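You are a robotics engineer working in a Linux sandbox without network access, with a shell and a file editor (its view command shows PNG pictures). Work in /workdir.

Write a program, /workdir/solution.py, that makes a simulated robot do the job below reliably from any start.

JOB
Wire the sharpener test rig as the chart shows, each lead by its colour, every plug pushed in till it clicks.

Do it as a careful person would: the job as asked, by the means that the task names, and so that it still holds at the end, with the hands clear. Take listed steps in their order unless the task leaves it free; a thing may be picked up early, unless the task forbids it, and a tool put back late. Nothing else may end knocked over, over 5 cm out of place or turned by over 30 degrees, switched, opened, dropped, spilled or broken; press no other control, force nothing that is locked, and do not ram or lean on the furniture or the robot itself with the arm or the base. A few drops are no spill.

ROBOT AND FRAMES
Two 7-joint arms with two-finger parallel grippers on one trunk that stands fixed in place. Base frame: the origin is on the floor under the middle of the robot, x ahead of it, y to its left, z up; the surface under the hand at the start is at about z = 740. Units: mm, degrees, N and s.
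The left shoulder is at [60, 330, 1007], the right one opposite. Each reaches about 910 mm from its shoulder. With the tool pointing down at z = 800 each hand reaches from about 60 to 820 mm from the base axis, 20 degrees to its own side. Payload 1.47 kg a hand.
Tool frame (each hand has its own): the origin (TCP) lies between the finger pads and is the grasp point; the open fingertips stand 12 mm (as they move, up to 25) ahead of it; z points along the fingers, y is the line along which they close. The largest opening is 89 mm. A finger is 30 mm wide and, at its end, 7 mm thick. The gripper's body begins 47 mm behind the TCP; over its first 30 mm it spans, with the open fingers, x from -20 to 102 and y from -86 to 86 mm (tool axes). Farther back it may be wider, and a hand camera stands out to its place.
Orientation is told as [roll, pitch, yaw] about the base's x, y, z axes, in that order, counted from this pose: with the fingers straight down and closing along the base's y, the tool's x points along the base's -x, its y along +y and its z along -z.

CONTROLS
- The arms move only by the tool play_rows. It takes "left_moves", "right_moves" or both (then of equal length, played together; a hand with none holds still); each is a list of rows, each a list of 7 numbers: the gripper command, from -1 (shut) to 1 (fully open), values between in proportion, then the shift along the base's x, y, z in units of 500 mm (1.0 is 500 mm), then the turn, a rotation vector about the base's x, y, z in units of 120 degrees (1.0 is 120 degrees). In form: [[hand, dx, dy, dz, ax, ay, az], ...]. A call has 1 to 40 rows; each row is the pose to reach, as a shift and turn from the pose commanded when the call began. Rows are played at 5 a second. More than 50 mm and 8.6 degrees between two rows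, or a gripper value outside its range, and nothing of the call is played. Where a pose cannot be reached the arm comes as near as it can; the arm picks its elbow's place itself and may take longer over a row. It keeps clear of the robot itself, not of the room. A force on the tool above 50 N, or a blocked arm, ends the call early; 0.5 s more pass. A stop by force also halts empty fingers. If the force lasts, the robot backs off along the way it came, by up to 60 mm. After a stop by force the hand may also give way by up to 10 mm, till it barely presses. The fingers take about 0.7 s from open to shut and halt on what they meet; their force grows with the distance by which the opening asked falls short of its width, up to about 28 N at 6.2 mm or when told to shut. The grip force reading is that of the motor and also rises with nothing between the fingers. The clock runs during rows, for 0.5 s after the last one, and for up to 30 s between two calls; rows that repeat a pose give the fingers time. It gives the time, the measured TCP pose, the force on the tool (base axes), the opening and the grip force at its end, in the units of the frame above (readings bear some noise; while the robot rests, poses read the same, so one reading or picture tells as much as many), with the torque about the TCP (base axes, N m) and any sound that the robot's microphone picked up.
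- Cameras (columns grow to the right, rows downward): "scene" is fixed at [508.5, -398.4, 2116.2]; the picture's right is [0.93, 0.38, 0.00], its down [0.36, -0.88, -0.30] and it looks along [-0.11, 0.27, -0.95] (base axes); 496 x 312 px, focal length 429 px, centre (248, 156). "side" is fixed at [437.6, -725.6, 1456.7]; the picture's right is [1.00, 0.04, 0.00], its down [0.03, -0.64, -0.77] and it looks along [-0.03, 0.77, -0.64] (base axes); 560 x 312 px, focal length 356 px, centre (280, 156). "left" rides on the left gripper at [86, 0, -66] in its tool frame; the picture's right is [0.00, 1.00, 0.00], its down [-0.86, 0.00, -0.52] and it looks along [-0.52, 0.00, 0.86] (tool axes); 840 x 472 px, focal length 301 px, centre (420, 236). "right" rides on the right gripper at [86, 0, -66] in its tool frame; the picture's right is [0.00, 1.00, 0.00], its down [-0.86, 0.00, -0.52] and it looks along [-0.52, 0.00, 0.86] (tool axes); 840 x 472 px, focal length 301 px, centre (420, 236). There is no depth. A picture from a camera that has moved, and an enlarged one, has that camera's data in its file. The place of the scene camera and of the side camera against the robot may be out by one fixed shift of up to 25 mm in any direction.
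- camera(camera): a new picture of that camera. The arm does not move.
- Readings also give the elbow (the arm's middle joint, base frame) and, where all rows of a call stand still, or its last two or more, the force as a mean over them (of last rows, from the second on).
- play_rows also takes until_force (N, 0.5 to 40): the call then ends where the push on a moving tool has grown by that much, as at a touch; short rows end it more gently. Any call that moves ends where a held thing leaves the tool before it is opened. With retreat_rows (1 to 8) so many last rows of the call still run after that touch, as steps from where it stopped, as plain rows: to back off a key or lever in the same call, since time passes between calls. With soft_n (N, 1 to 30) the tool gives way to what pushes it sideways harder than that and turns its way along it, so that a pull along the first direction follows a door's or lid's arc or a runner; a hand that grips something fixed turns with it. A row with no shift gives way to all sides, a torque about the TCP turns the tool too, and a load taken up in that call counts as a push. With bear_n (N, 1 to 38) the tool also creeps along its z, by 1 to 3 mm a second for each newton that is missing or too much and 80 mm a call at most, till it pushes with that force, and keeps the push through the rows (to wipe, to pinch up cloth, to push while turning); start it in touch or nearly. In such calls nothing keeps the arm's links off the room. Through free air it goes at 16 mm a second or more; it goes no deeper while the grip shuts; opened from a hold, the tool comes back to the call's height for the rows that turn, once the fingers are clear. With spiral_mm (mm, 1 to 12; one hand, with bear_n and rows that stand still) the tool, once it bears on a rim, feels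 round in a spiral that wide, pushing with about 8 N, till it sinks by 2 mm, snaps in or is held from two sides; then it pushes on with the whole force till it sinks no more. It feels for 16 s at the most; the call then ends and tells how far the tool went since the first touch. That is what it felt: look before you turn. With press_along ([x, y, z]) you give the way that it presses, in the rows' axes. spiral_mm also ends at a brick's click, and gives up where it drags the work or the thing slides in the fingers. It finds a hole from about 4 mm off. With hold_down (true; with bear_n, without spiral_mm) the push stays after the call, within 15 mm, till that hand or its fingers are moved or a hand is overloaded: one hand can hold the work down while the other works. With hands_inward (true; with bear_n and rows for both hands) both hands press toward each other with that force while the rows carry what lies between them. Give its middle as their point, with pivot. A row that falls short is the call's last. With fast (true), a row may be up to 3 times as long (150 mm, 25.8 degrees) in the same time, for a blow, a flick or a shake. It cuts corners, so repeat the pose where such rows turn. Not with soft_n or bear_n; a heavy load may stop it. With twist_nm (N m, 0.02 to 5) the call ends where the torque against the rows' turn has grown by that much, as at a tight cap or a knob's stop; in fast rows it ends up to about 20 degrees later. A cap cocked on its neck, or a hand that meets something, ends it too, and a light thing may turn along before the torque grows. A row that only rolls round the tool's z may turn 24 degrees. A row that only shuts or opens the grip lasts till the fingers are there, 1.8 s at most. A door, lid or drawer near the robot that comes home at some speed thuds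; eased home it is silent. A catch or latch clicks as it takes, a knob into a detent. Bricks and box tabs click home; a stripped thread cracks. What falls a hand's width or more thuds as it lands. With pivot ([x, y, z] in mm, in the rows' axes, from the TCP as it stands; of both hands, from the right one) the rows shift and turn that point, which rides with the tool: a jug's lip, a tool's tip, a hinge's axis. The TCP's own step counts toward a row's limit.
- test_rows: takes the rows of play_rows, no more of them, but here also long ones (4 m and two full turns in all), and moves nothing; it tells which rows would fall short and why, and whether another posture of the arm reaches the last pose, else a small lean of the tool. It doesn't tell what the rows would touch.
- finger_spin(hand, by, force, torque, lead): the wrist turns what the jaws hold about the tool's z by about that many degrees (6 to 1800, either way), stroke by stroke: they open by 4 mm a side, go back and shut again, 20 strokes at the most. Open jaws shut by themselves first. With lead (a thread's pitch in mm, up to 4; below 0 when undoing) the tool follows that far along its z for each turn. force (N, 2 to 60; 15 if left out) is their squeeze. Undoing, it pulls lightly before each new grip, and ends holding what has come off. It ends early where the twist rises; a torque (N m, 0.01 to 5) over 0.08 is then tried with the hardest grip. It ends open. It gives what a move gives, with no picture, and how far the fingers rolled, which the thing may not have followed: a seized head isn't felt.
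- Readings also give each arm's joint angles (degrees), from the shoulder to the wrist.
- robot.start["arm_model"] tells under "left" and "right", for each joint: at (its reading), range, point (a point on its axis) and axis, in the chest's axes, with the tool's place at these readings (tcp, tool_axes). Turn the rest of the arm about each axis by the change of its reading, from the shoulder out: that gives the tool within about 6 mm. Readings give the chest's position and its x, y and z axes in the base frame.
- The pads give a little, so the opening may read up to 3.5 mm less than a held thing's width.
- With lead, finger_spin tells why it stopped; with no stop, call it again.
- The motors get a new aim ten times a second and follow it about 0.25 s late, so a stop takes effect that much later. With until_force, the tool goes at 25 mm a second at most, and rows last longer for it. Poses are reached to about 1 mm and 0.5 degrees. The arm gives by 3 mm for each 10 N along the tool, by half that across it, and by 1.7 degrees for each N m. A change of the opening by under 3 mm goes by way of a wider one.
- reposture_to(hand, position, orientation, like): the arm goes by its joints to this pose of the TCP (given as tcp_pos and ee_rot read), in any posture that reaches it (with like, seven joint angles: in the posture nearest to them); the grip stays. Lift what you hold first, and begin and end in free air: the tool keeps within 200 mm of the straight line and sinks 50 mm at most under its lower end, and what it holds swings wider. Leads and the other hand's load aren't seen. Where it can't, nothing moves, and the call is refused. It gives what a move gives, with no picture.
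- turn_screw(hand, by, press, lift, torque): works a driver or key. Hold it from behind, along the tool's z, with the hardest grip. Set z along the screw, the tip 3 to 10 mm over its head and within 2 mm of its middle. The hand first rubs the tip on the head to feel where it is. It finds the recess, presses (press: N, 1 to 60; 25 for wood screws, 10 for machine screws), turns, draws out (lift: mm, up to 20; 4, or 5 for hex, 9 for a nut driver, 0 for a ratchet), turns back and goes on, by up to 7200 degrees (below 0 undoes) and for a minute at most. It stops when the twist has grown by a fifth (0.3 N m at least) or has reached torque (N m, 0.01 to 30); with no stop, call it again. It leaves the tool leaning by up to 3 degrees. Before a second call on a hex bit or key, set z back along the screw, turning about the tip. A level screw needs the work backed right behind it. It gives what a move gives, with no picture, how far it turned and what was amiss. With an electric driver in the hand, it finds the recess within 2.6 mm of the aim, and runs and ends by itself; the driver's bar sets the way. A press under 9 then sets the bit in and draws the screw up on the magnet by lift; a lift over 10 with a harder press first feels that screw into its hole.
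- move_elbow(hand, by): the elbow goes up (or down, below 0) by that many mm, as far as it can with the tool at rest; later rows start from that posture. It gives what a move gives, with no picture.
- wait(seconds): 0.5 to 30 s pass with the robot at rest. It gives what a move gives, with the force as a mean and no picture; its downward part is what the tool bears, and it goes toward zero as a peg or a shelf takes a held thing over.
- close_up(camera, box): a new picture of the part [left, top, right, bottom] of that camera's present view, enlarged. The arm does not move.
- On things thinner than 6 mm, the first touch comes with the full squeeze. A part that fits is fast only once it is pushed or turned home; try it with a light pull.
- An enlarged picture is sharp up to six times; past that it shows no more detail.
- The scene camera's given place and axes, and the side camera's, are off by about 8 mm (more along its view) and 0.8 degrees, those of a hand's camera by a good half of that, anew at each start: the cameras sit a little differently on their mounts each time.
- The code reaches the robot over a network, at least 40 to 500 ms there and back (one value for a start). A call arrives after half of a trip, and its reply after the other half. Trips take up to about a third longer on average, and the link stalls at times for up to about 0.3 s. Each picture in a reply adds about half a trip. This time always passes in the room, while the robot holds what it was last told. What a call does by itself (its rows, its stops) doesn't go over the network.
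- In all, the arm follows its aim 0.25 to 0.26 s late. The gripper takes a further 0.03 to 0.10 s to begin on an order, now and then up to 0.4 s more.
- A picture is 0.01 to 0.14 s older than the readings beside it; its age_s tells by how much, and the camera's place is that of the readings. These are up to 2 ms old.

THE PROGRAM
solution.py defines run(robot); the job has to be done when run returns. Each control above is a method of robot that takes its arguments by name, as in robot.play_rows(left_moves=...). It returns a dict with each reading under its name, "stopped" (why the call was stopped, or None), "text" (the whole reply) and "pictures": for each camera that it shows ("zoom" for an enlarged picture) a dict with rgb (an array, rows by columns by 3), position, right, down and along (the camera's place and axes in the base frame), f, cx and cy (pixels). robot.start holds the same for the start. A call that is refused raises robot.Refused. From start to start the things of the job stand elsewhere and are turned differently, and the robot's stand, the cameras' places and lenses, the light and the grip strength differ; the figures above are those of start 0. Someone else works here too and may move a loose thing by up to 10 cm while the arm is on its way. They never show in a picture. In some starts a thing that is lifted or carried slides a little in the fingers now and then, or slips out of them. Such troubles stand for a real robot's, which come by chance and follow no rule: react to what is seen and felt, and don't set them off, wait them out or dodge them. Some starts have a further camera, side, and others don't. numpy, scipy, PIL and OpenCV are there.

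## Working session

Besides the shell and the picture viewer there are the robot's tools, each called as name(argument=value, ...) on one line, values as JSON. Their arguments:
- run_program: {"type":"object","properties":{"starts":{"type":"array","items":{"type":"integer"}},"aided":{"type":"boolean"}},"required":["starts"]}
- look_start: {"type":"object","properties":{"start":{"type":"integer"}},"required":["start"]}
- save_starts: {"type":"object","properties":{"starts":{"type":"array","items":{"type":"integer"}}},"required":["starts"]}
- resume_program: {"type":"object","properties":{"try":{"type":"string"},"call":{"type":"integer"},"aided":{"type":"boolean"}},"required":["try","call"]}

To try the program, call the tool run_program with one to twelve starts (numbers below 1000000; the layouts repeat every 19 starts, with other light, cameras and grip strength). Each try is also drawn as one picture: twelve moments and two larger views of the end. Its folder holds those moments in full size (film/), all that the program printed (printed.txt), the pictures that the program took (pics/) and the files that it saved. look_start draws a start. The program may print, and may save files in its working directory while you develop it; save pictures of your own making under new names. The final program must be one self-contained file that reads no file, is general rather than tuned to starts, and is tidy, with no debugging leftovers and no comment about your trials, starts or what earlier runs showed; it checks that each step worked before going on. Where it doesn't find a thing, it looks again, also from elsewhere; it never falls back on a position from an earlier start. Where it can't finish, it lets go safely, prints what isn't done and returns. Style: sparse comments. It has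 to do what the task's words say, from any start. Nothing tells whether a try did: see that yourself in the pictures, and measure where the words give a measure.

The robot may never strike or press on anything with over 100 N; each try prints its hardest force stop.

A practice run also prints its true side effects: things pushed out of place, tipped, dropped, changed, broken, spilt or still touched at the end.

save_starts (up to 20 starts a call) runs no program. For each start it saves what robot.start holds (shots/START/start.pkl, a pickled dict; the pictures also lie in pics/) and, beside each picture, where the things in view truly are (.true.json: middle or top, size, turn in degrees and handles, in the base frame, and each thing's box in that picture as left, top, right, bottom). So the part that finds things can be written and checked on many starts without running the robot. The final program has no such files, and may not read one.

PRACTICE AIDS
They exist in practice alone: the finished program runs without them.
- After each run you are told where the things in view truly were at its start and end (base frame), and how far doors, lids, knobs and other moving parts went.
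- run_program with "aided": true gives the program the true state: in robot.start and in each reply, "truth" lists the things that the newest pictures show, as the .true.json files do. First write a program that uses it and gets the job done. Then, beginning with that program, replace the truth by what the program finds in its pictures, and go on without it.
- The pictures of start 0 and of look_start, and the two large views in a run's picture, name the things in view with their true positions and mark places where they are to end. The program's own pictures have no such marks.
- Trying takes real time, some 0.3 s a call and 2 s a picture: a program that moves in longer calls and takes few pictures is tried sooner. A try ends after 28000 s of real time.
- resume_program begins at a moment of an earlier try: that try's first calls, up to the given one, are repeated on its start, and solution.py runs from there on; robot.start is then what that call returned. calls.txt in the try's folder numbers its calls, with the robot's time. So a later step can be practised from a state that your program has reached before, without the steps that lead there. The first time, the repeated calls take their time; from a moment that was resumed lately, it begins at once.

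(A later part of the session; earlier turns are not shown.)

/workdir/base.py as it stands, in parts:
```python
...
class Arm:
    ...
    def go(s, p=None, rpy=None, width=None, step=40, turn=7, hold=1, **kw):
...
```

run_program(starts=[0])

```text
start 0: the program ran to its end; ended at 61 s after 38 calls; force stops 0; side effects: none; picture: runs/004_start0/film.png
truly, at the start (base frame, mm): red lead middle [366.0, -48.0, 743.0]; red plug middle [464.0, 25.0, 747.0], turned -80.0 degrees; red plug middle [484.0, -83.0, 747.0], turned -80.0 degrees; yellow lead middle [331.0, 145.0, 743.0]; yellow plug middle [386.0, 254.0, 747.0], turned -54.0 degrees; yellow plug middle [451.0, 165.0, 747.0], turned -54.0 degrees; green lead middle [311.0, -200.0, 744.0]; green plug middle [435.0, -206.0, 747.0], turned -115.0 degrees; green plug middle [380.0, -299.0, 747.0], turned -120.0 degrees; blue lead middle [317.0, -124.0, 746.0]; blue plug middle [399.0, -34.0, 747.0], turned -68.0 degrees; blue plug middle [439.0, -136.0, 747.0], turned -70.0 degrees
truly, at the end (base frame, mm): red lead middle [366.0, -48.0, 743.0]; red plug middle [464.0, 25.0, 747.0], turned -80.0 degrees; red plug middle [484.0, -83.0, 747.0], turned -80.0 degrees; yellow lead middle [331.0, 145.0, 743.0]; yellow plug middle [386.0, 254.0, 747.0], turned -54.0 degrees; yellow plug middle [451.0, 165.0, 747.0], turned -54.0 degrees; green lead middle [311.0, -200.0, 744.0]; green plug middle [435.0, -206.0, 747.0], turned -115.0 degrees; green plug middle [380.0, -299.0, 747.0], turned -120.0 degrees; blue lead middle [317.0, -124.0, 746.0]; blue plug middle [399.0, -34.0, 747.0], turned -68.0 degrees; blue plug middle [439.0, -136.0, 747.0], turned -70.0 degrees; wiring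 chart middle [804.0, -17.0, 873.0], turned -77.0 degrees
right [400. -60. 950.] [399.9, -59.9, 949.8] [0.0, -25.0, -0.1] None
right [ 430. -150.  880.] [430.7, -151.1, 881.0] [-0.3, -24.8, 30.1] None
right [430.   0. 880.] [430.3, 0.8, 880.3] [0.1, -24.8, -30.1] None
right [ 430. -100.  900.] [430.0, -99.0, 900.2] [0.1, -0.1, 0.1] None
right [ 440. -100.  880.] [440.3, -99.8, 880.3] [-0.2, -45.0, 0.1] None
right [ 440. -100.  880.] [440.2, -99.7, 879.4] [19.9, -20.1, 0.0] None
right [ 440. -100.  880.] [440.3, -99.7, 880.3] [-20.1, -20.2, -0.1] None
right [ 470. -180.  830.] [471.0, -179.9, 829.8] [-0.1, -20.0, -0.2] None
right [470.  30. 830.] [470.1, 29.7, 830.0] [-0.1, -20.1, -0.2] None
left [400.  60. 950.] [399.7, 60.2, 949.1] [0.1, -25.1, 0.1] None
left [430.   0. 880.] [429.7, -0.0, 879.7] [0.1, -25.1, 30.0] None
left [430. 150. 880.] [430.0, 150.1, 879.9] [-0.1, -24.8, -30.0] None
left [430. 100. 900.] [429.5, 100.4, 900.0] [0.2, 0.0, 0.0] None
left [440. 100. 880.] [440.1, 99.9, 880.4] [0.3, -45.0, -0.3] None
left [440. 100. 880.] [439.8, 100.3, 879.5] [19.9, -20.2, 0.0] None
left [440. 100. 880.] [440.0, 99.8, 879.7] [-19.8, -19.9, 0.1] None
left [470. 180. 830.] [470.5, 180.2, 829.6] [-0.1, -20.0, -0.3] None
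left [470. -30. 830.] [469.6, -30.1, 829.8] [-0.1, -19.9, -0.1] None
```

```bash
cd /workdir; ls runs/004_start0; cat > mont.py <<'EOF'
import sys, cv2, numpy as np
def mont(ims, out, cols=3, scale=1.0, rot=False):
    ims = [cv2.resize(i, None, fx=scale, fy=scale, interpolation=cv2.INTER_AREA) if scale != 1 else i for i in ims]
    if rot: ims = [i[::-1, ::-1] for i in ims]
    h = max(i.shape[0] for i in ims); w = max(i.shape[1] for i in ims)
    W = np.zeros((h * ((len(ims) + cols - 1) // cols), w * cols, 3), np.uint8)
    for k, i in enumerate(ims):
        W[h * (k // cols):h * (k // cols) + i.shape[0], w * (k % cols):w * (k % cols) + i.shape[1]] = i
    cv2.imwrite(out, W)
if __name__ == '__main__':
    out, cols, scale = sys.argv[1], int(sys.argv[2]), float(sys.argv[3])
    ims = []
    for f in sys.argv[4:]:
        i = cv2.imread(f); cv2.putText(i, f.split('/')[-1][:-4], (5, 22), 0, 0.8, (255, 255, 0), 2); ims.append(i)
    mont(ims, out, cols, scale)
EOF
python3 mont.py v/a.png 3 0.6 $(ls runs/004_start0/pics/*right.png | tail -9)
```

```text
calls.txt
film
film.png
log.pkl
pics
printed.txt
solution.py
```

View /workdir/v/a.png

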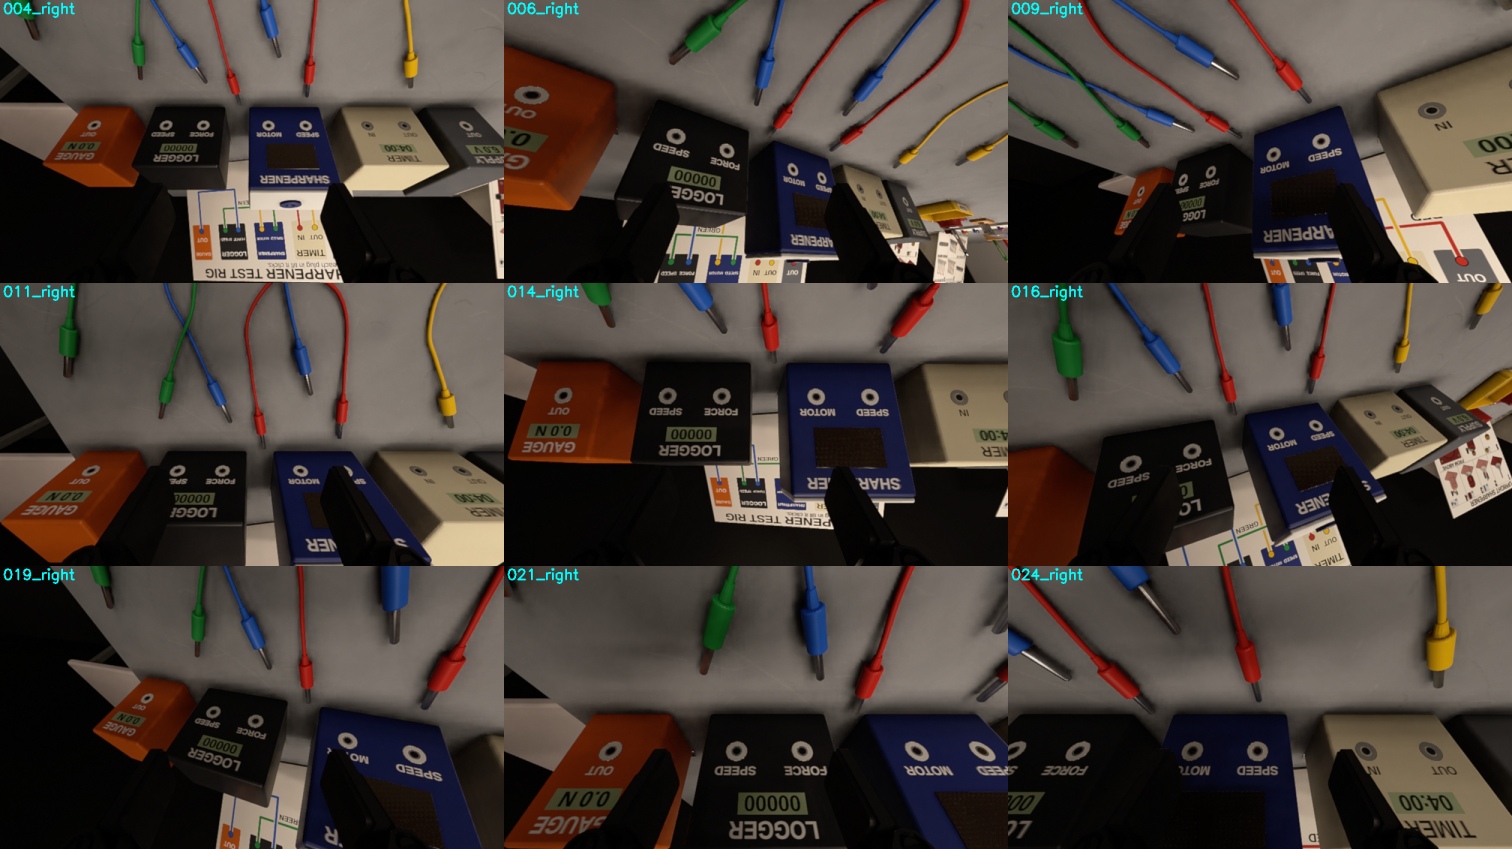

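```bash
cd /workdir; cat > t1.py <<'EOF'
import pickle, numpy as np, cv2
from mont import mont
log = pickle.load(open('runs/004_start0/log.pkl','rb'))
def proj(c, P):
    d = np.asarray(P) - c['position']
    z = d @ c['along']
    return np.stack([c['cx'] + c['f'] * (d @ c['right']) / z, c['cy'] + c['f'] * (d @ c['down']) / z], -1)
def ray(c, u, v):
    d = c['along'] + c['right'] * (u - c['cx']) / c['f'] + c['down'] * (v - c['cy']) / c['f']
    return d
c = log[0][2]
for u, v in [(270,178),(340,178),(420,179),(530,179)]:
    d = ray(c,u,v); print(c['position'] + d * (740 - c['position'][2]) / d[2])
ims = []
for k in (0, 4, 7, 9, 13,16):
    c = log[k][2]
    y, z = np.meshgrid(np.arange(330, -330, -0.5), np.arange(900, 735, -0.5))
    uv = proj(c, np.stack([np.full_like(y, 550), y, z], -1)).astype(np.float32) - 0.5
    ims.append(cv2.remap(c['rgb'], uv[..., 0], uv[..., 1], cv2.INTER_CUBIC)[..., ::-1])
mont(ims, 'v/a.png', 1, 0.9)
EOF
python3 t1.py
```

```text
[ 528.21768439 -222.08762214  740.        ]
[ 528.3382072  -146.53733934  740.        ]
[529.98443884 -60.2396807  740.        ]
[530.17381302  58.80832975 740.        ]
```

View /workdir/v/a.png

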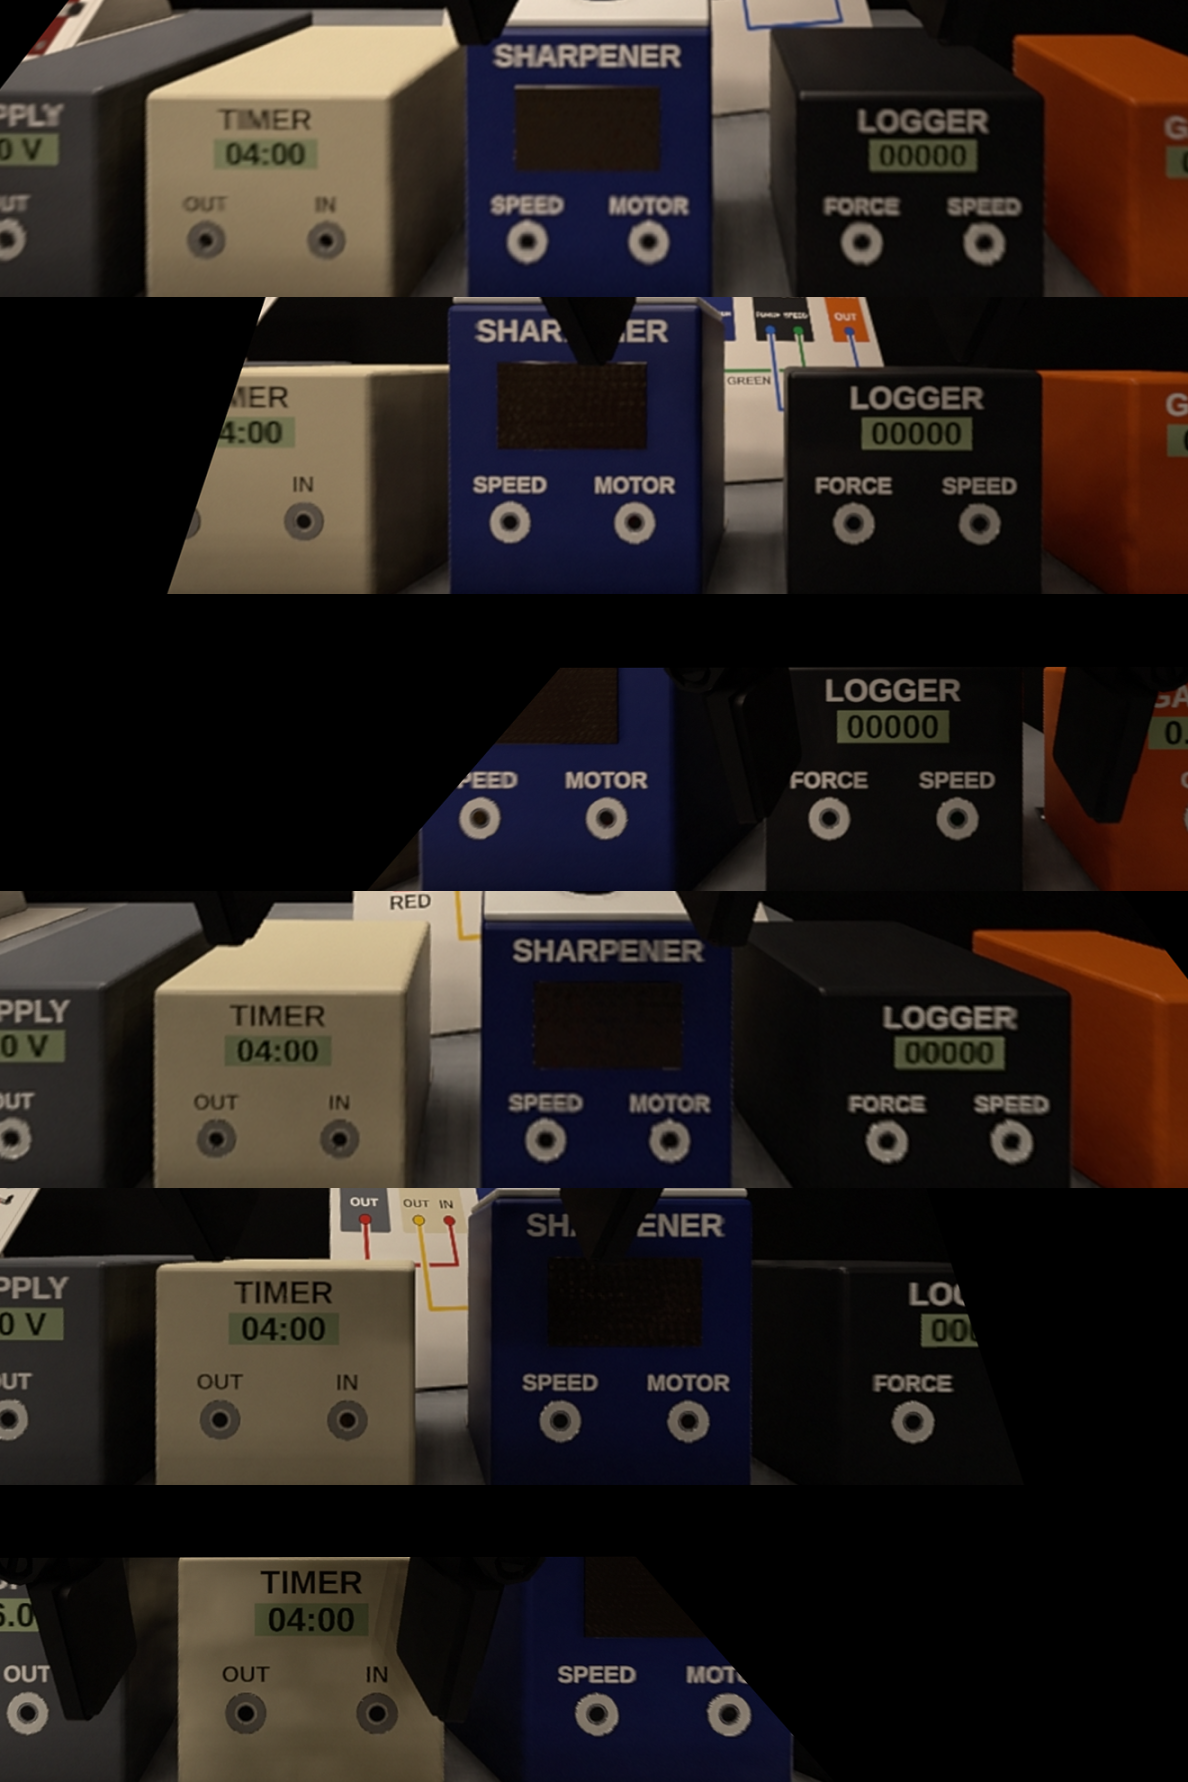

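```bash
cd /workdir; cat > t2.py <<'EOF'
import pickle, numpy as np, cv2, sys
from mont import mont
from scipy.optimize import least_squares
from scipy.spatial.transform import Rotation as Rot
log = pickle.load(open(sys.argv[1],'rb'))
def corr(c, x):
    A = np.stack([c['right'], c['down'], c['along']], 1)
    B = A @ Rot.from_rotvec(x[3:6], degrees=True).as_matrix()
    return dict(c, position=c['position'] + A @ x[:3], right=B[:,0], down=B[:,1], along=B[:,2], f=c['f'] * (1 + x[6]/100), k=x[7]/100)
def proj(c, P):
    d = np.asarray(P) - c['position']
    z = d @ c['along']
    a, b = (d @ c['right']) / z, (d @ c['down']) / z
    s = 1 + c.get('k', 0) * (a*a + b*b)
    return np.stack([c['cx'] + c['f'] * a * s, c['cy'] + c['f'] * b * s], -1)
S = np.array([[530, y, 780] for y in (300, 195, 135, 30, -30, -140, -200, -320)], float)
X = {'left': np.zeros(8), 'right': np.zeros(8)}
res = 0.25
yy, xx = np.mgrid[-52:53, -52:53] * res; rr = np.hypot(xx, yy)
def soft(r): return np.clip((r - rr) / 0.8 + 0.5, 0, 1)
for it, W in enumerate((32, 20, 18)):
    obs = []; pat = []
    for k, (n, r, c0) in enumerate(log):
        c = corr(c0, X[n]); g = c['rgb'].astype(np.float32).min(2)
        for j, s in enumerate(S):
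            y, z = np.meshgrid(np.arange(W, -W - .01, -res), np.arange(W, -W - .01, -res))
            P = s + np.stack([0*y, y, z], -1)
            uv = proj(c, P).astype(np.float32) - 0.5
            if ((P - c['position']) @ c['along']).min() < 20 or uv.min() < 0 or uv[...,0].max() > 839 or uv[...,1].max() > 471: continue
            im = cv2.remap(g, uv[..., 0], uv[..., 1], cv2.INTER_CUBIC)
            T = (soft(10) - 0.5*soft(5) - 0.7*soft(3.2)) if j not in (1,2) else (-0.5*soft(10) - 0.5 * soft(3.2))
            m = cv2.matchTemplate(im, T.astype(np.float32), cv2.TM_CCOEFF_NORMED)
            _, mx, _, (a, b) = cv2.minMaxLoc(m)
            if mx < 0.85 or min(a, b) < 1 or max(a,b) > m.shape[0]-2: continue
            da = 0.5*(m[b,a-1]-m[b,a+1])/(m[b,a-1]-2*m[b,a]+m[b,a+1]); db = 0.5*(m[b-1,a]-m[b+1,a])/(m[b-1,a]-2*m[b,a]+m[b+1,a])
            Q = s + [0, W - (a + da + 52) * res, W - (b + db + 52) * res]
            obs.append((k, j, proj(c, Q), mx)); pat.append(cv2.remap(c['rgb'], uv[..., 0], uv[..., 1], cv2.INTER_CUBIC)[...,::-1])
    def fun(v):
        XX = {'left': v[:8], 'right': v[8:16]}; SS = v[16:].reshape(8, 3)
        cs = [corr(c0, XX[n]) for n, r, c0 in log]
        return np.concatenate([proj(cs[k], SS[j]) - uv for k, j, uv, _ in obs] + [v[:16] * 0.01, (SS - S).ravel() * 0.001])
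    o = least_squares(fun, np.concatenate([X['left'], X['right'], S.ravel()]), loss='soft_l1', f_scale=0.5)
    X = {'left': o.x[:8], 'right': o.x[8:16]}; S = o.x[16:].reshape(8, 3)
    np.set_printoptions(precision=2, suppress=True, linewidth=150)
    print(len(obs), np.sqrt(np.mean(o.fun[:2*len(obs)]**2)), X, S, sep='\n')
print(np.sqrt(np.diag(np.linalg.inv(o.jac.T @ o.jac)))*0.2)
print(np.array([o_[3] for o_ in obs]))
mont(pat[::3], 'v/a.png', 8, 1)
EOF
python3 t2.py runs/004_start0/log.pkl | tail -22
```

```text
 [ 524.37   29.92  785.06]
 [ 524.65  -30.12  784.91]
 [ 524.58 -135.18  784.98]
 [ 524.65 -195.27  785.04]
 [ 525.01 -310.83  784.87]]
104
0.18092540138697813
{'left': array([-2.07,  1.62,  7.7 ,  0.1 ,  0.14, -0.15,  0.11,  0.04]), 'right': array([ 1.79, -0.53,  5.07,  0.19,  0.33, -0.15,  0.04, -0.06])}
[[ 524.34  289.88  784.99]
 [ 524.56  189.88  784.93]
 [ 524.59  129.94  784.93]
 [ 524.36   29.92  785.06]
 [ 524.64  -30.12  784.91]
 [ 524.57 -135.18  784.98]
 [ 524.64 -195.27  785.04]
 [ 525.   -310.83  784.87]]
[0.13 0.12 0.19 0.02 0.02 0.01 0.08 0.06 0.13 0.12 0.17 0.02 0.02 0.01 0.08 0.05 0.17 0.16 0.15 0.12 0.11 0.11 0.1  0.1  0.11 0.09 0.09 0.1  0.1
 0.09 0.1  0.1  0.1  0.1  0.12 0.11 0.11 0.21 0.24 0.17]
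[0.94 0.89 0.88 0.97 0.97 0.97 0.96 0.96 0.93 0.92 0.9  0.96 0.97 0.98 0.98 0.87 0.98 0.98 0.97 0.94 0.92 0.9  0.9  0.97 0.97 0.97 0.96 0.89 0.99
 0.98 0.98 0.97 0.96 0.95 0.9  0.9  0.98 0.98 0.97 0.97 0.98 0.98 0.98 0.97 0.95 0.98 0.98 0.97 0.97 0.89 0.98 0.97 0.97 0.95 0.89 0.9  0.97 0.97
 0.97 0.96 0.9  0.91 0.98 0.98 0.95 0.93 0.85 0.87 0.97 0.96 0.95 0.93 0.89 0.95 0.89 0.89 0.97 0.96 0.92 0.85 0.86 0.97 0.97 0.97 0.94 0.88 0.85
 0.97 0.96 0.87 0.87 0.97 0.97 0.96 0.95 0.93 0.92 0.85 0.96 0.88 0.97 0.97 0.96 0.97]
```

```bash
cd /workdir; cat > t3.py <<'EOF'
exec(open('t2.py').read().split('S = np.array')[0].replace('sys.argv[1]', "'runs/004_start0/log.pkl'"))
X = {'left': np.array([-2.07,  1.62,  7.7 ,  0.1 ,  0.14, -0.15,  0.11,  0.04]), 'right': np.array([ 1.79, -0.53,  5.07,  0.19,  0.33, -0.15,  0.04, -0.06])}
ims = []
for k, ctr, yaw in [(8,(464,25),10),(3,(464,25),10),(7,(439,-136),20),(3,(439,-136),20),(16,(451,165),36),(7,(435,-206),-25)]:
    n, r, c = log[k]; c = corr(c, X[n])
    a = np.radians(yaw); u = np.array([np.cos(a), np.sin(a), 0]); v = np.array([-np.sin(a), np.cos(a), 0])
    s, t = np.meshgrid(np.arange(-50, 50, 0.125), np.arange(15, -15, -0.125))
    P = np.array([*ctr, 747]) + s[..., None] * u + t[..., None] * v
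    uv = proj(c, P).astype(np.float32) - 0.5
    im = cv2.remap(c['rgb'], uv[..., 0], uv[..., 1], cv2.INTER_CUBIC)[..., ::-1].copy()
    for q in range(-50, 50, 5): cv2.line(im, ((q+50)*8, 0), ((q+50)*8, 20 if q % 10 else 40), (255,255,255)); q % 10 or cv2.putText(im, str(q), ((q+50)*8, 55), 0, .5, (255,255,255))
    print(c['position'] - [*ctr, 747])
    ims.append(im)
mont(ims, 'v/a.png', 2)
EOF
python3 t3.py
```

```text
[-94.174447   6.769902 111.80697 ]
[-118.027474 -122.699565  214.592016]
[-68.073582 -42.030552 111.306917]
[-93.027474  38.300435 214.592016]
[-77.797306  13.590772 112.035217]
[-64.073582  27.969448 111.306917]
```

View /workdir/v/a.png

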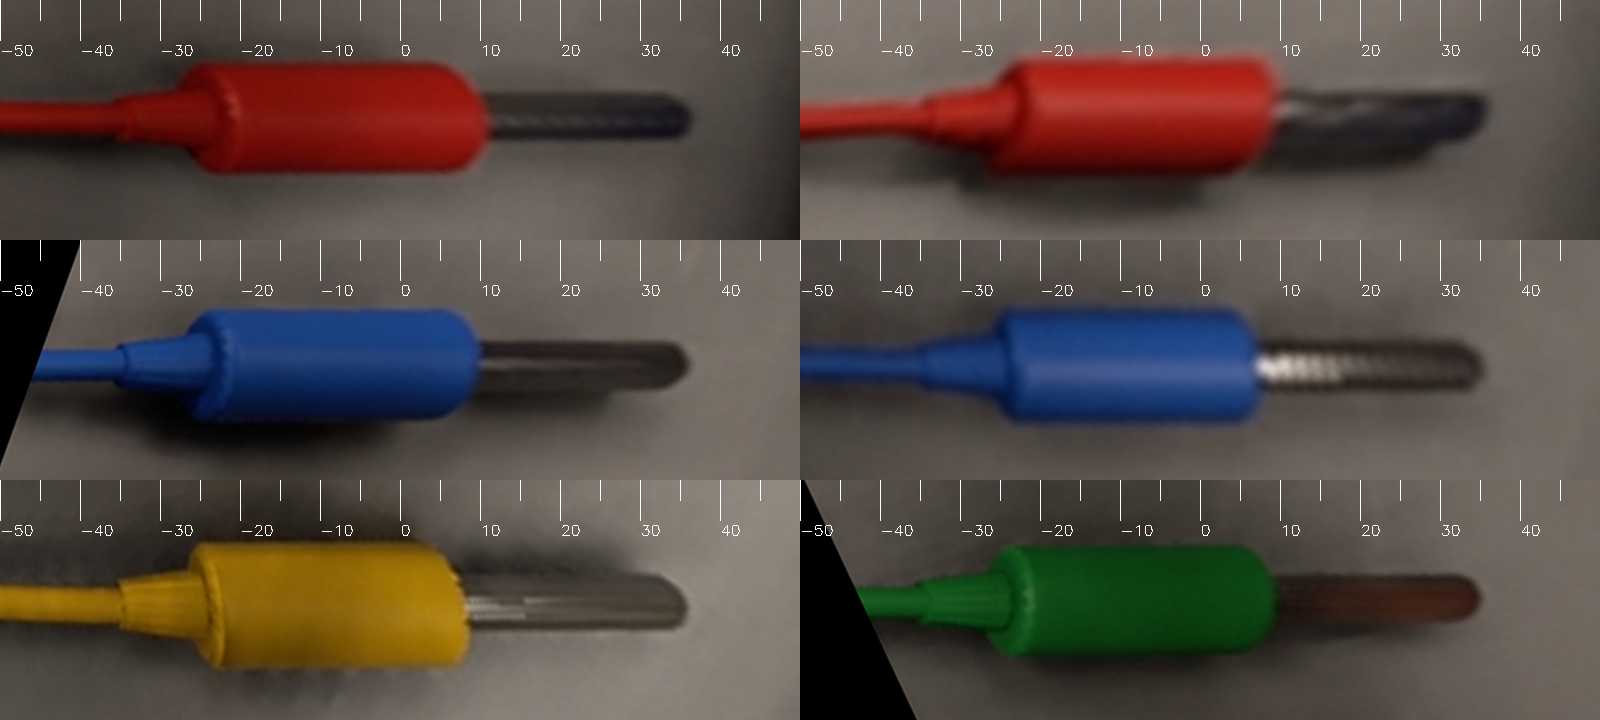

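```bash
cd /workdir; cat > exp3.py <<'EOF'
def show(r, n):
    print(r['time_s'], n, r[n + '_tcp_pos'], r[n + '_ee_rot'], 'F', r[n + '_wrist_force'], 'M', r[n + '_moment'], 'w', r[n + '_grip_width'], r[n + '_gripper_force'], r['stopped'],
          {k: v for k, v in r.items() if not k.startswith(('left_', 'right_', 'chest', 'left joints', 'right joints')) and k not in ('text', 'pictures', 'time_s', 'stopped', 'truth')})
def run(robot):
    A = Arm(robot, 'right'); L = Arm(robot, 'left')
    show(L.go([430, 250, 950], [0, -20, -45]), 'left')
    show(L.go([450, 170, 800], [0, -30, -90]), 'left')
    show(A.go([400, 70, 830], [0, -20, 0], width=14), 'right')
    show(A.go([400, 70, 778], hold=3), 'right')
    show(A.go([400, 70, 760], step=1, until_force=3), 'right')
    show(robot.wait(seconds=0.5), 'right')
    robot.camera(camera='left')
    show(A.go([400, 70, 800], width=26), 'right')
    a = np.radians(10); u = np.array([np.cos(a), np.sin(a), 0])
    c = np.array([464, 25, 747.0])
    p = c + u * (5 - 2 - 22.6); p[2] = 770
    show(A.go(p + [0, 0, 30], [0, -20, 10], hold=2), 'right')
    robot.camera(camera='right')
    show(A.go(p, step=8, hold=2), 'right')
    robot.camera(camera='right')
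    show(A.go(p, width=0, hold=4), 'right')
    robot.camera(camera='right'); robot.camera(camera='left')
    show(A.go(p + [0, 0, 38], step=10, hold=2), 'right')
    robot.camera(camera='right'); robot.camera(camera='left')
EOF
cat base.py exp3.py > solution.py
```

```text
(no output)
```

run_program(starts=[0])

```text
start 0: the program ran to its end; ended at 25 s after 18 calls; force stops 0; side effects: tr red lead a is still touched; picture: runs/005_start0/film.png
truly, at the start (base frame, mm): red lead middle [366.0, -48.0, 743.0]; red plug middle [464.0, 25.0, 747.0], turned -80.0 degrees; red plug middle [484.0, -83.0, 747.0], turned -80.0 degrees; yellow lead middle [331.0, 145.0, 743.0]; yellow plug middle [386.0, 254.0, 747.0], turned -54.0 degrees; yellow plug middle [451.0, 165.0, 747.0], turned -54.0 degrees; green lead middle [311.0, -200.0, 744.0]; green plug middle [435.0, -206.0, 747.0], turned -115.0 degrees; green plug middle [380.0, -299.0, 747.0], turned -120.0 degrees; blue lead middle [317.0, -124.0, 746.0]; blue plug middle [399.0, -34.0, 747.0], turned -68.0 degrees; blue plug middle [439.0, -136.0, 747.0], turned -70.0 degrees
truly, at the end (base frame, mm): red lead middle [367.0, -48.0, 754.0]; red plug middle [464.0, 25.0, 785.0], turned -80.0 degrees; red plug middle [484.0, -84.0, 747.0], turned -80.0 degrees; yellow lead middle [331.0, 145.0, 743.0]; yellow plug middle [386.0, 254.0, 747.0], turned -54.0 degrees; yellow plug middle [451.0, 165.0, 747.0], turned -54.0 degrees; green lead middle [311.0, -200.0, 744.0]; green plug middle [435.0, -206.0, 747.0], turned -115.0 degrees; green plug middle [380.0, -299.0, 747.0], turned -120.0 degrees; blue lead middle [317.0, -124.0, 746.0]; blue plug middle [399.0, -34.0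, 747.0], turned -68.0 degrees; blue plug middle [439.0, -136.0, 747.0], turned -70.0 degrees; wiring chart middle [804.0, -17.0, 873.0], turned -77.0 degrees
2.5 left [429.6, 249.4, 950.2] [-0.1, -20.1, -44.9] F [0.2, 0.4, -0.2] M [0.01, 0.01, 0.02] w 88.6 0.1 None {}
4.1 left [435.8, 224.7, 904.5] [-0.9, -23.0, -58.7] F [0.6, -0.5, -0.5] M [0.0, -0.02, -0.01] w 88.6 0.0 None {'left hand out of reach, approached as far as the arm can': 'row 3 (row 3: joint 2, 7 at its end (1 is at the shoulder); short by 20.0 mm and 6.0 degrees)'}
7.2 right [398.9, 69.6, 830.0] [0.0, -19.7, -0.2] F [-0.1, 1.0, -0.2] M [0.0, 0.01, -0.01] w 14.3 0.0 None {}
9.0 right [400.0, 70.8, 777.7] [0.0, -19.8, -0.2] F [0.1, -0.3, -0.1] M [0.01, -0.02, 0.0] w 14.3 0.1 None {}
12.0 right [400.0, 70.4, 768.7] [0.0, -19.7, -0.2] F [-0.7, -1.5, 1.5] M [-0.06, -0.02, 0.03] w 14.3 0.2 stopped in row 11 (right hand): the force on the tool changed by as much as was asked; the commanded pose now lies on the row's line, as far along as the tool got {'stopped in row 11 (right hand)': "the force on the tool changed by as much as was asked; the commanded pose now lies on the row's line, as far along as the tool got"}
13.3 right [400.0, 70.5, 768.7] [0.0, -19.8, -0.2] F [-1.3, 0.8, 0.2] M [-0.02, 0.0, -0.01] w 14.3 0.1 None {}
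14.8 right [399.8, 70.1, 800.6] [0.0, -19.8, -0.2] F [-0.4, 0.4, -0.9] M [0.01, 0.01, 0.0] w 26.1 0.0 None {}
16.4 right [444.6, 22.5, 800.5] [-0.1, -20.3, 10.1] F [-0.5, -0.1, 0.6] M [0.02, -0.01, 0.01] w 26.1 0.0 None {}
18.8 right [445.2, 21.6, 770.2] [-0.2, -20.3, 10.1] F [0.4, 0.2, -0.5] M [0.02, 0.01, -0.01] w 26.1 0.2 None {}
21.2 right [445.1, 21.6, 770.2] [-0.2, -20.3, 10.1] F [1.0, 0.0, -0.5] M [0.03, -0.01, -0.03] w 14.1 27.3 None {}
24.0 right [444.9, 21.8, 808.3] [-0.1, -20.3, 10.1] F [0.3, -0.1, -0.5] M [-0.01, -0.01, -0.02] w 14.1 27.6 None {}
```

```bash
cd /workdir; cat runs/005_start0/calls.txt | tr '\n' ';'; python3 mont.py v/a.png 2 1 $(ls runs/005_start0/pics/*right.png | tail -4)
```

```text
1 2.5 s play_rows;2 4.1 s play_rows;3 7.2 s play_rows;4 9.0 s play_rows;5 12.0 s play_rows;6 13.3 s wait;7 13.5 s camera;8 14.8 s play_rows;9 16.4 s play_rows;10 16.7 s camera;11 18.8 s play_rows;12 19.1 s camera;13 21.2 s play_rows;14 21.4 s camera;15 21.8 s camera;16 24.0 s play_rows;17 24.2 s camera;18 24.6 s camera;
```

View /workdir/v/a.png

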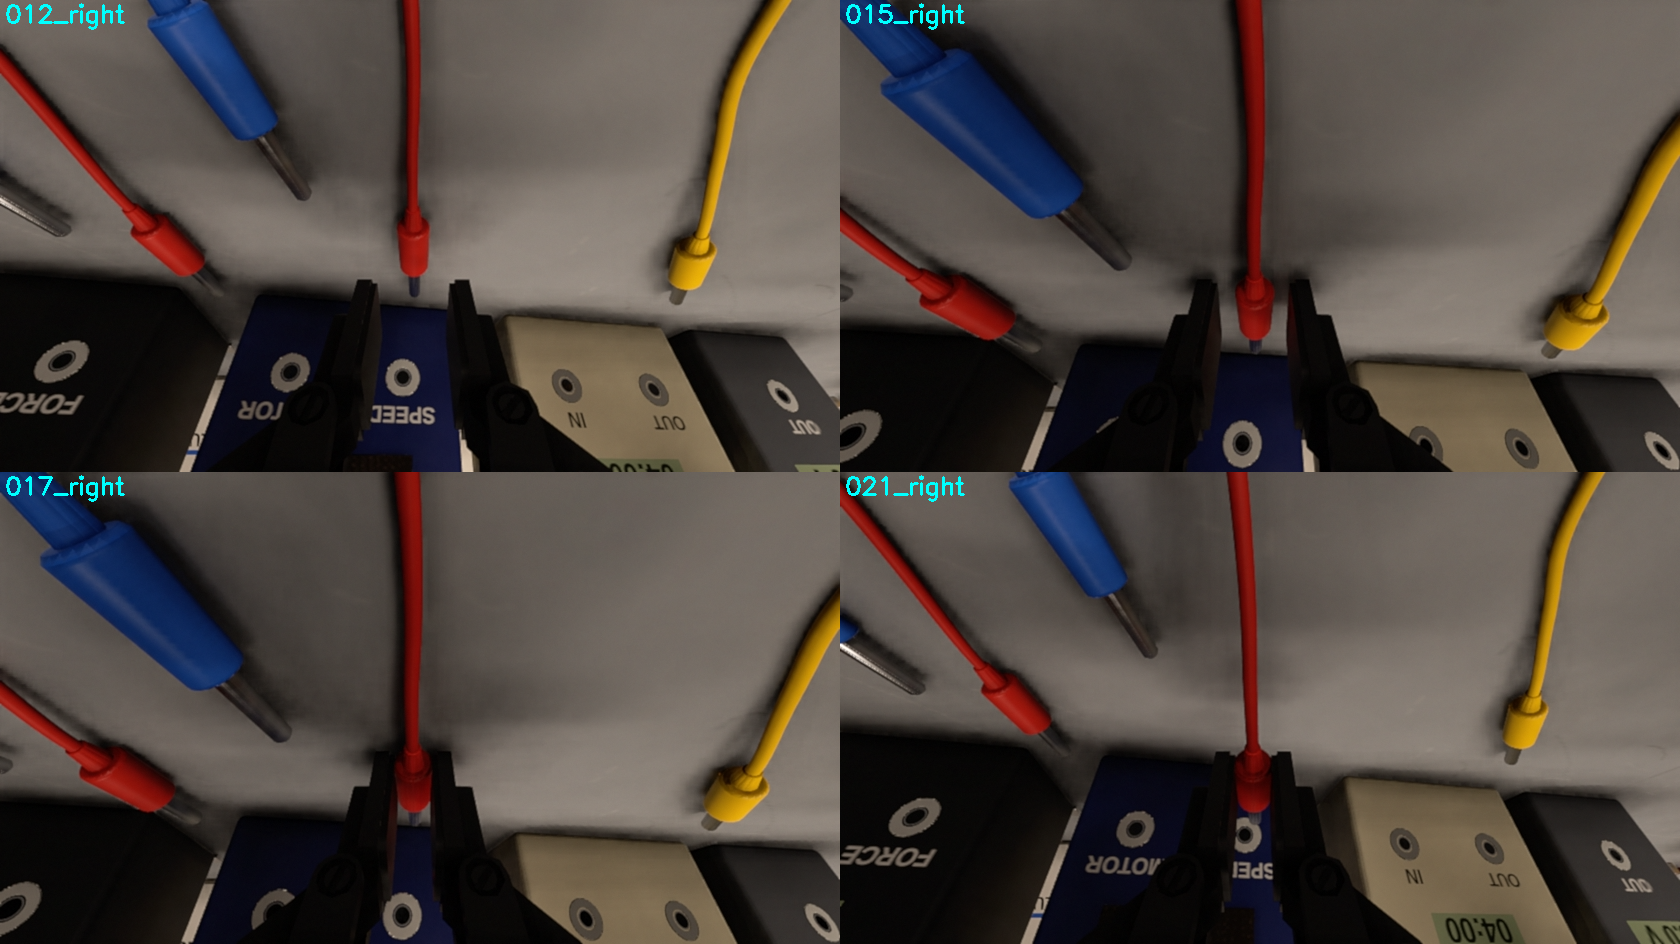

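```bash
cd /workdir; cat > exp4.py <<'EOF'
def show(r, n):
    print(r['time_s'], n, r[n + '_tcp_pos'], r[n + '_ee_rot'], 'F', r[n + '_wrist_force'], 'M', r[n + '_moment'], 'w', r[n + '_grip_width'], r[n + '_gripper_force'], r['stopped'],
          {k: v for k, v in r.items() if not k.startswith(('left_', 'right_', 'chest', 'left joints', 'right joints', 'stopped')) and k not in ('text', 'pictures', 'time_s', 'stopped', 'truth')})
def run(robot):
    A = Arm(robot, 'right'); L = Arm(robot, 'left'); A.g = -1
    show(L.go([400, 400, 900], [0, -20, -45]), 'left')
    show(L.go([420, 360, 800], [0, -30, -60]), 'left')
    show(A.go([455, 130, 808.3], [0, -20.3, 0], hold=3), 'right')
    robot.camera(camera='right'); robot.close_up(camera='right', box=[350, 270, 490, 410]); robot.camera(camera='left')
    for x in range(468, 508, 2):
        r = A.go([x, 130, 808.3], step=1, hold=3); show(r, 'right')
        if abs(r['right_wrist_force'][0]) > 25: break
    print(r['text'])
    robot.camera(camera='right'); robot.camera(camera='left')
EOF
cat base.py exp4.py > solution.py
```

```text
(no output)
```

resume_program(try="005_start0", call=16)

```text
start 0: the program ran to its end; ended at 67 s after 28 calls; force stops 0; side effects: tr red lead a is still touched; picture: runs/006_start0/film.png
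truly, at the start (base frame, mm): red lead middle [366.0, -48.0, 743.0]; red plug middle [464.0, 25.0, 747.0], turned -80.0 degrees; red plug middle [484.0, -83.0, 747.0], turned -80.0 degrees; yellow lead middle [331.0, 145.0, 743.0]; yellow plug middle [386.0, 254.0, 747.0], turned -54.0 degrees; yellow plug middle [451.0, 165.0, 747.0], turned -54.0 degrees; green lead middle [311.0, -200.0, 744.0]; green plug middle [435.0, -206.0, 747.0], turned -115.0 degrees; green plug middle [380.0, -299.0, 747.0], turned -120.0 degrees; blue lead middle [317.0, -124.0, 746.0]; blue plug middle [399.0, -34.0, 747.0], turned -68.0 degrees; blue plug middle [439.0, -136.0, 747.0], turned -70.0 degrees
truly, at the end (base frame, mm): red lead middle [405.0, 37.0, 755.0]; red plug middle [520.0, 130.0, 785.0], turned -90.0 degrees; red plug middle [482.0, -86.0, 747.0], turned -112.0 degrees; yellow lead middle [331.0, 145.0, 743.0]; yellow plug middle [386.0, 254.0, 747.0], turned -54.0 degrees; yellow plug middle [451.0, 165.0, 747.0], turned -54.0 degrees; green lead middle [311.0, -200.0, 744.0]; green plug middle [435.0, -205.0, 747.0], turned -115.0 degrees; green plug middle [380.0, -299.0, 747.0], turned -120.0 degrees; blue lead middle [321.0, -118.0, 744.0]; blue plug middle [402.0, -16.0, 747.0], turned -62.0 degrees; blue plug middle [439.0, -136.0, 747.0], turned -70.0 degrees; wiring chart middle [804.0, -17.0, 873.0], turned -77.0 degrees
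0.05] w 13.9 27.9 None {}
43.3 right [479.8, 129.7, 809.1] [0.3, -20.3, -0.1] F [-2.4, -1.5, 0.6] M [-0.02, 0.02, -0.07] w 13.9 28.1 None {}
45.0 right [480.6, 129.8, 809.2] [0.3, -20.2, 0.0] F [-2.6, 0.6, 0.2] M [0.01, 0.04, 0.02] w 13.9 28.1 None {}
46.8 right [482.0, 129.9, 809.0] [0.3, -20.1, -0.1] F [-5.1, -1.2, 0.1] M [-0.02, 0.09, -0.03] w 13.9 28.9 None {}
48.6 right [484.9, 129.9, 808.7] [0.3, -20.2, -0.1] F [-2.5, -0.7, 0.1] M [-0.05, 0.05, 0.02] w 13.9 27.3 None {}
50.4 right [487.0, 129.9, 808.7] [0.3, -20.2, -0.1] F [-2.8, -0.5, 0.4] M [-0.03, 0.06, 0.0] w 13.9 27.7 None {}
52.1 right [487.6, 130.2, 808.3] [0.2, -20.2, 0.0] F [-4.7, -0.1, 1.2] M [-0.01, 0.07, 0.0] w 13.9 28.0 None {}
53.9 right [488.6, 129.9, 807.8] [0.2, -20.0, 0.1] F [-7.8, -0.7, 0.5] M [-0.01, 0.15, -0.05] w 13.9 27.9 None {}
55.6 right [489.3, 130.1, 807.5] [0.0, -19.8, 0.1] F [-9.1, -1.8, 0.2] M [-0.04, 0.15, -0.1] w 13.9 27.8 None {}
57.4 right [490.0, 130.5, 807.1] [-0.1, -19.6, 0.0] F [-10.6, -3.1, 1.3] M [-0.06, 0.24, -0.14] w 13.9 28.5 None {}
59.2 right [490.7, 130.3, 807.4] [-0.1, -19.5, 0.1] F [-12.5, -3.6, 1.5] M [-0.08, 0.26, -0.14] w 13.9 27.8 None {}
60.9 right [494.3, 130.3, 807.0] [0.0, -19.6, 0.1] F [-8.8, -2.6, 0.1] M [-0.06, 0.25, -0.09] w 13.9 28.1 None {}
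62.7 right [496.3, 130.3, 807.0] [0.0, -19.6, 0.1] F [-10.6, -2.2, -0.7] M [-0.06, 0.2, -0.1] w 13.9 27.8 None {}
64.5 right [498.4, 130.1, 807.1] [0.0, -19.6, 0.1] F [-9.6, -2.7, -0.7] M [-0.04, 0.21, -0.1] w 13.9 27.7 None {}
66.2 right [500.6, 130.4, 807.3] [0.0, -19.6, 0.1] F [-9.9, -3.6, 0.6] M [-0.09, 0.24, -0.11] w 13.9 27.5 None {'heard': 'snap'}
time_s: 66.2
left_tcp_pos: [433.0, 234.5, 902.2]
left_ee_rot: [-0.8, -22.4, -57.2]
left_wrist_force: [-0.7, -0.9, -1.0]
left_mean force: [0.17, 0.05, -0.2]
left_moment: [0.0, -0.02, -0.03]
left_grip_width: 88.6
left_gripper_force: 0.0
left_joint angles: [100.7, -115.4, -65.3, 146.3, -86.1, 102.1, -174.9]
left_elbow: [158.6, 589.5, 901.0]
right_tcp_pos: [500.6, 130.4, 807.3]
right_ee_rot: [0.0, -19.6, 0.1]
right_wrist_force: [-9.9, -3.6, 0.6]
right_mean force: [-9.61, -2.57, 0.66]
right_moment: [-0.09, 0.24, -0.11]
right_grip_width: 13.9
right_gripper_force: 27.5
right_joint angles: [59.2, 36.0, -11.2, 99.5, -15.5, 33.4, -117.2]
right_elbow: [177.2, -152.8, 1216.0]
right joints allow a turn about the tool's z of: [340.0, -70.0]
chest position: [-0.2, -0.2, 1007.1]
chest axes: [[1.0, 0.0, 0.0002], [0.0, 1.0, 0.0001], [-0.0002, -0.0001, 1.0]]
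heard: snap
```

```bash
cd /workdir; head -12 runs/006_start0/printed.txt; ls runs/006_start0/pics; python3 mont.py v/a.png 2 1 $(ls runs/006_start0/pics/*.png | tail -5 | grep -v left) $(ls runs/006_start0/film/*.png | tail -1)
```

```text
24.6 left [433.3, 236.5, 904.3] [-0.8, -22.5, -57.2] F [-0.1, 0.1, -0.2] M [0.01, 0.03, 0.01] w 88.6 0.0 None {'left hand out of reach, approached as far as the arm can': 'row 1 (row 1: joint 2, 7 at its end (1 is at the shoulder); short by 24.0 mm and 1.0 degrees)'}
25.5 left [433.2, 234.3, 902.0] [-0.8, -22.4, -57.2] F [0.9, -0.1, -0.1] M [0.02, 0.0, 0.0] w 88.6 0.0 None {'left hand out of reach, approached as far as the arm can': 'row 1 (row 1: joint 2, 7 at its end (1 is at the shoulder); short by 33.0 mm and 6.0 degrees)'}
27.5 right [454.1, 129.4, 808.1] [0.3, -20.3, -0.1] F [0.0, 0.4, -0.3] M [0.0, -0.01, 0.03] w 13.9 28.1 None {}
32.7 right [468.5, 129.9, 809.1] [0.3, -20.3, -0.1] F [-0.1, -0.9, -0.7] M [0.01, 0.01, 0.01] w 13.9 27.7 None {}
34.5 right [470.3, 129.5, 808.6] [0.3, -20.3, -0.1] F [0.1, -0.1, 0.1] M [-0.01, 0.01, -0.01] w 13.9 28.2 None {}
36.2 right [471.8, 129.5, 808.6] [0.3, -20.3, -0.1] F [-0.9, 0.0, -0.5] M [0.0, 0.04, 0.0] w 13.9 27.3 None {}
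38.0 right [474.0, 129.5, 808.2] [0.3, -20.3, 0.0] F [0.0, 0.4, 0.2] M [0.03, 0.03, 0.04] w 13.9 28.3 None {}
39.8 right [476.1, 129.9, 808.5] [0.3, -20.3, -0.1] F [-0.2, -0.8, -0.6] M [0.03, 0.01, -0.04] w 13.9 28.2 None {}
41.5 right [478.1, 129.7, 809.2] [0.3, -20.3, -0.1] F [-0.9, 0.4, -0.5] M [-0.01, 0.02, 0.05] w 13.9 27.9 None {}
43.3 right [479.8, 129.7, 809.1] [0.3, -20.3, -0.1] F [-2.4, -1.5, 0.6] M [-0.02, 0.02, -0.07] w 13.9 28.1 None {}
45.0 right [480.6, 129.8, 809.2] [0.3, -20.2, 0.0] F [-2.6, 0.6, 0.2] M [0.01, 0.04, 0.02] w 13.9 28.1 None {}
46.8 right [482.0, 129.9, 809.0] [0.3, -20.1, -0.1] F [-5.1, -1.2, 0.1] M [-0.02, 0.09, -0.03] w 13.9 28.9 None {}
025_right.json
025_right.png
026_zoom.json
026_zoom.png
027_left.json
027_left.png
055_right.json
055_right.png
056_left.json
056_left.png
```

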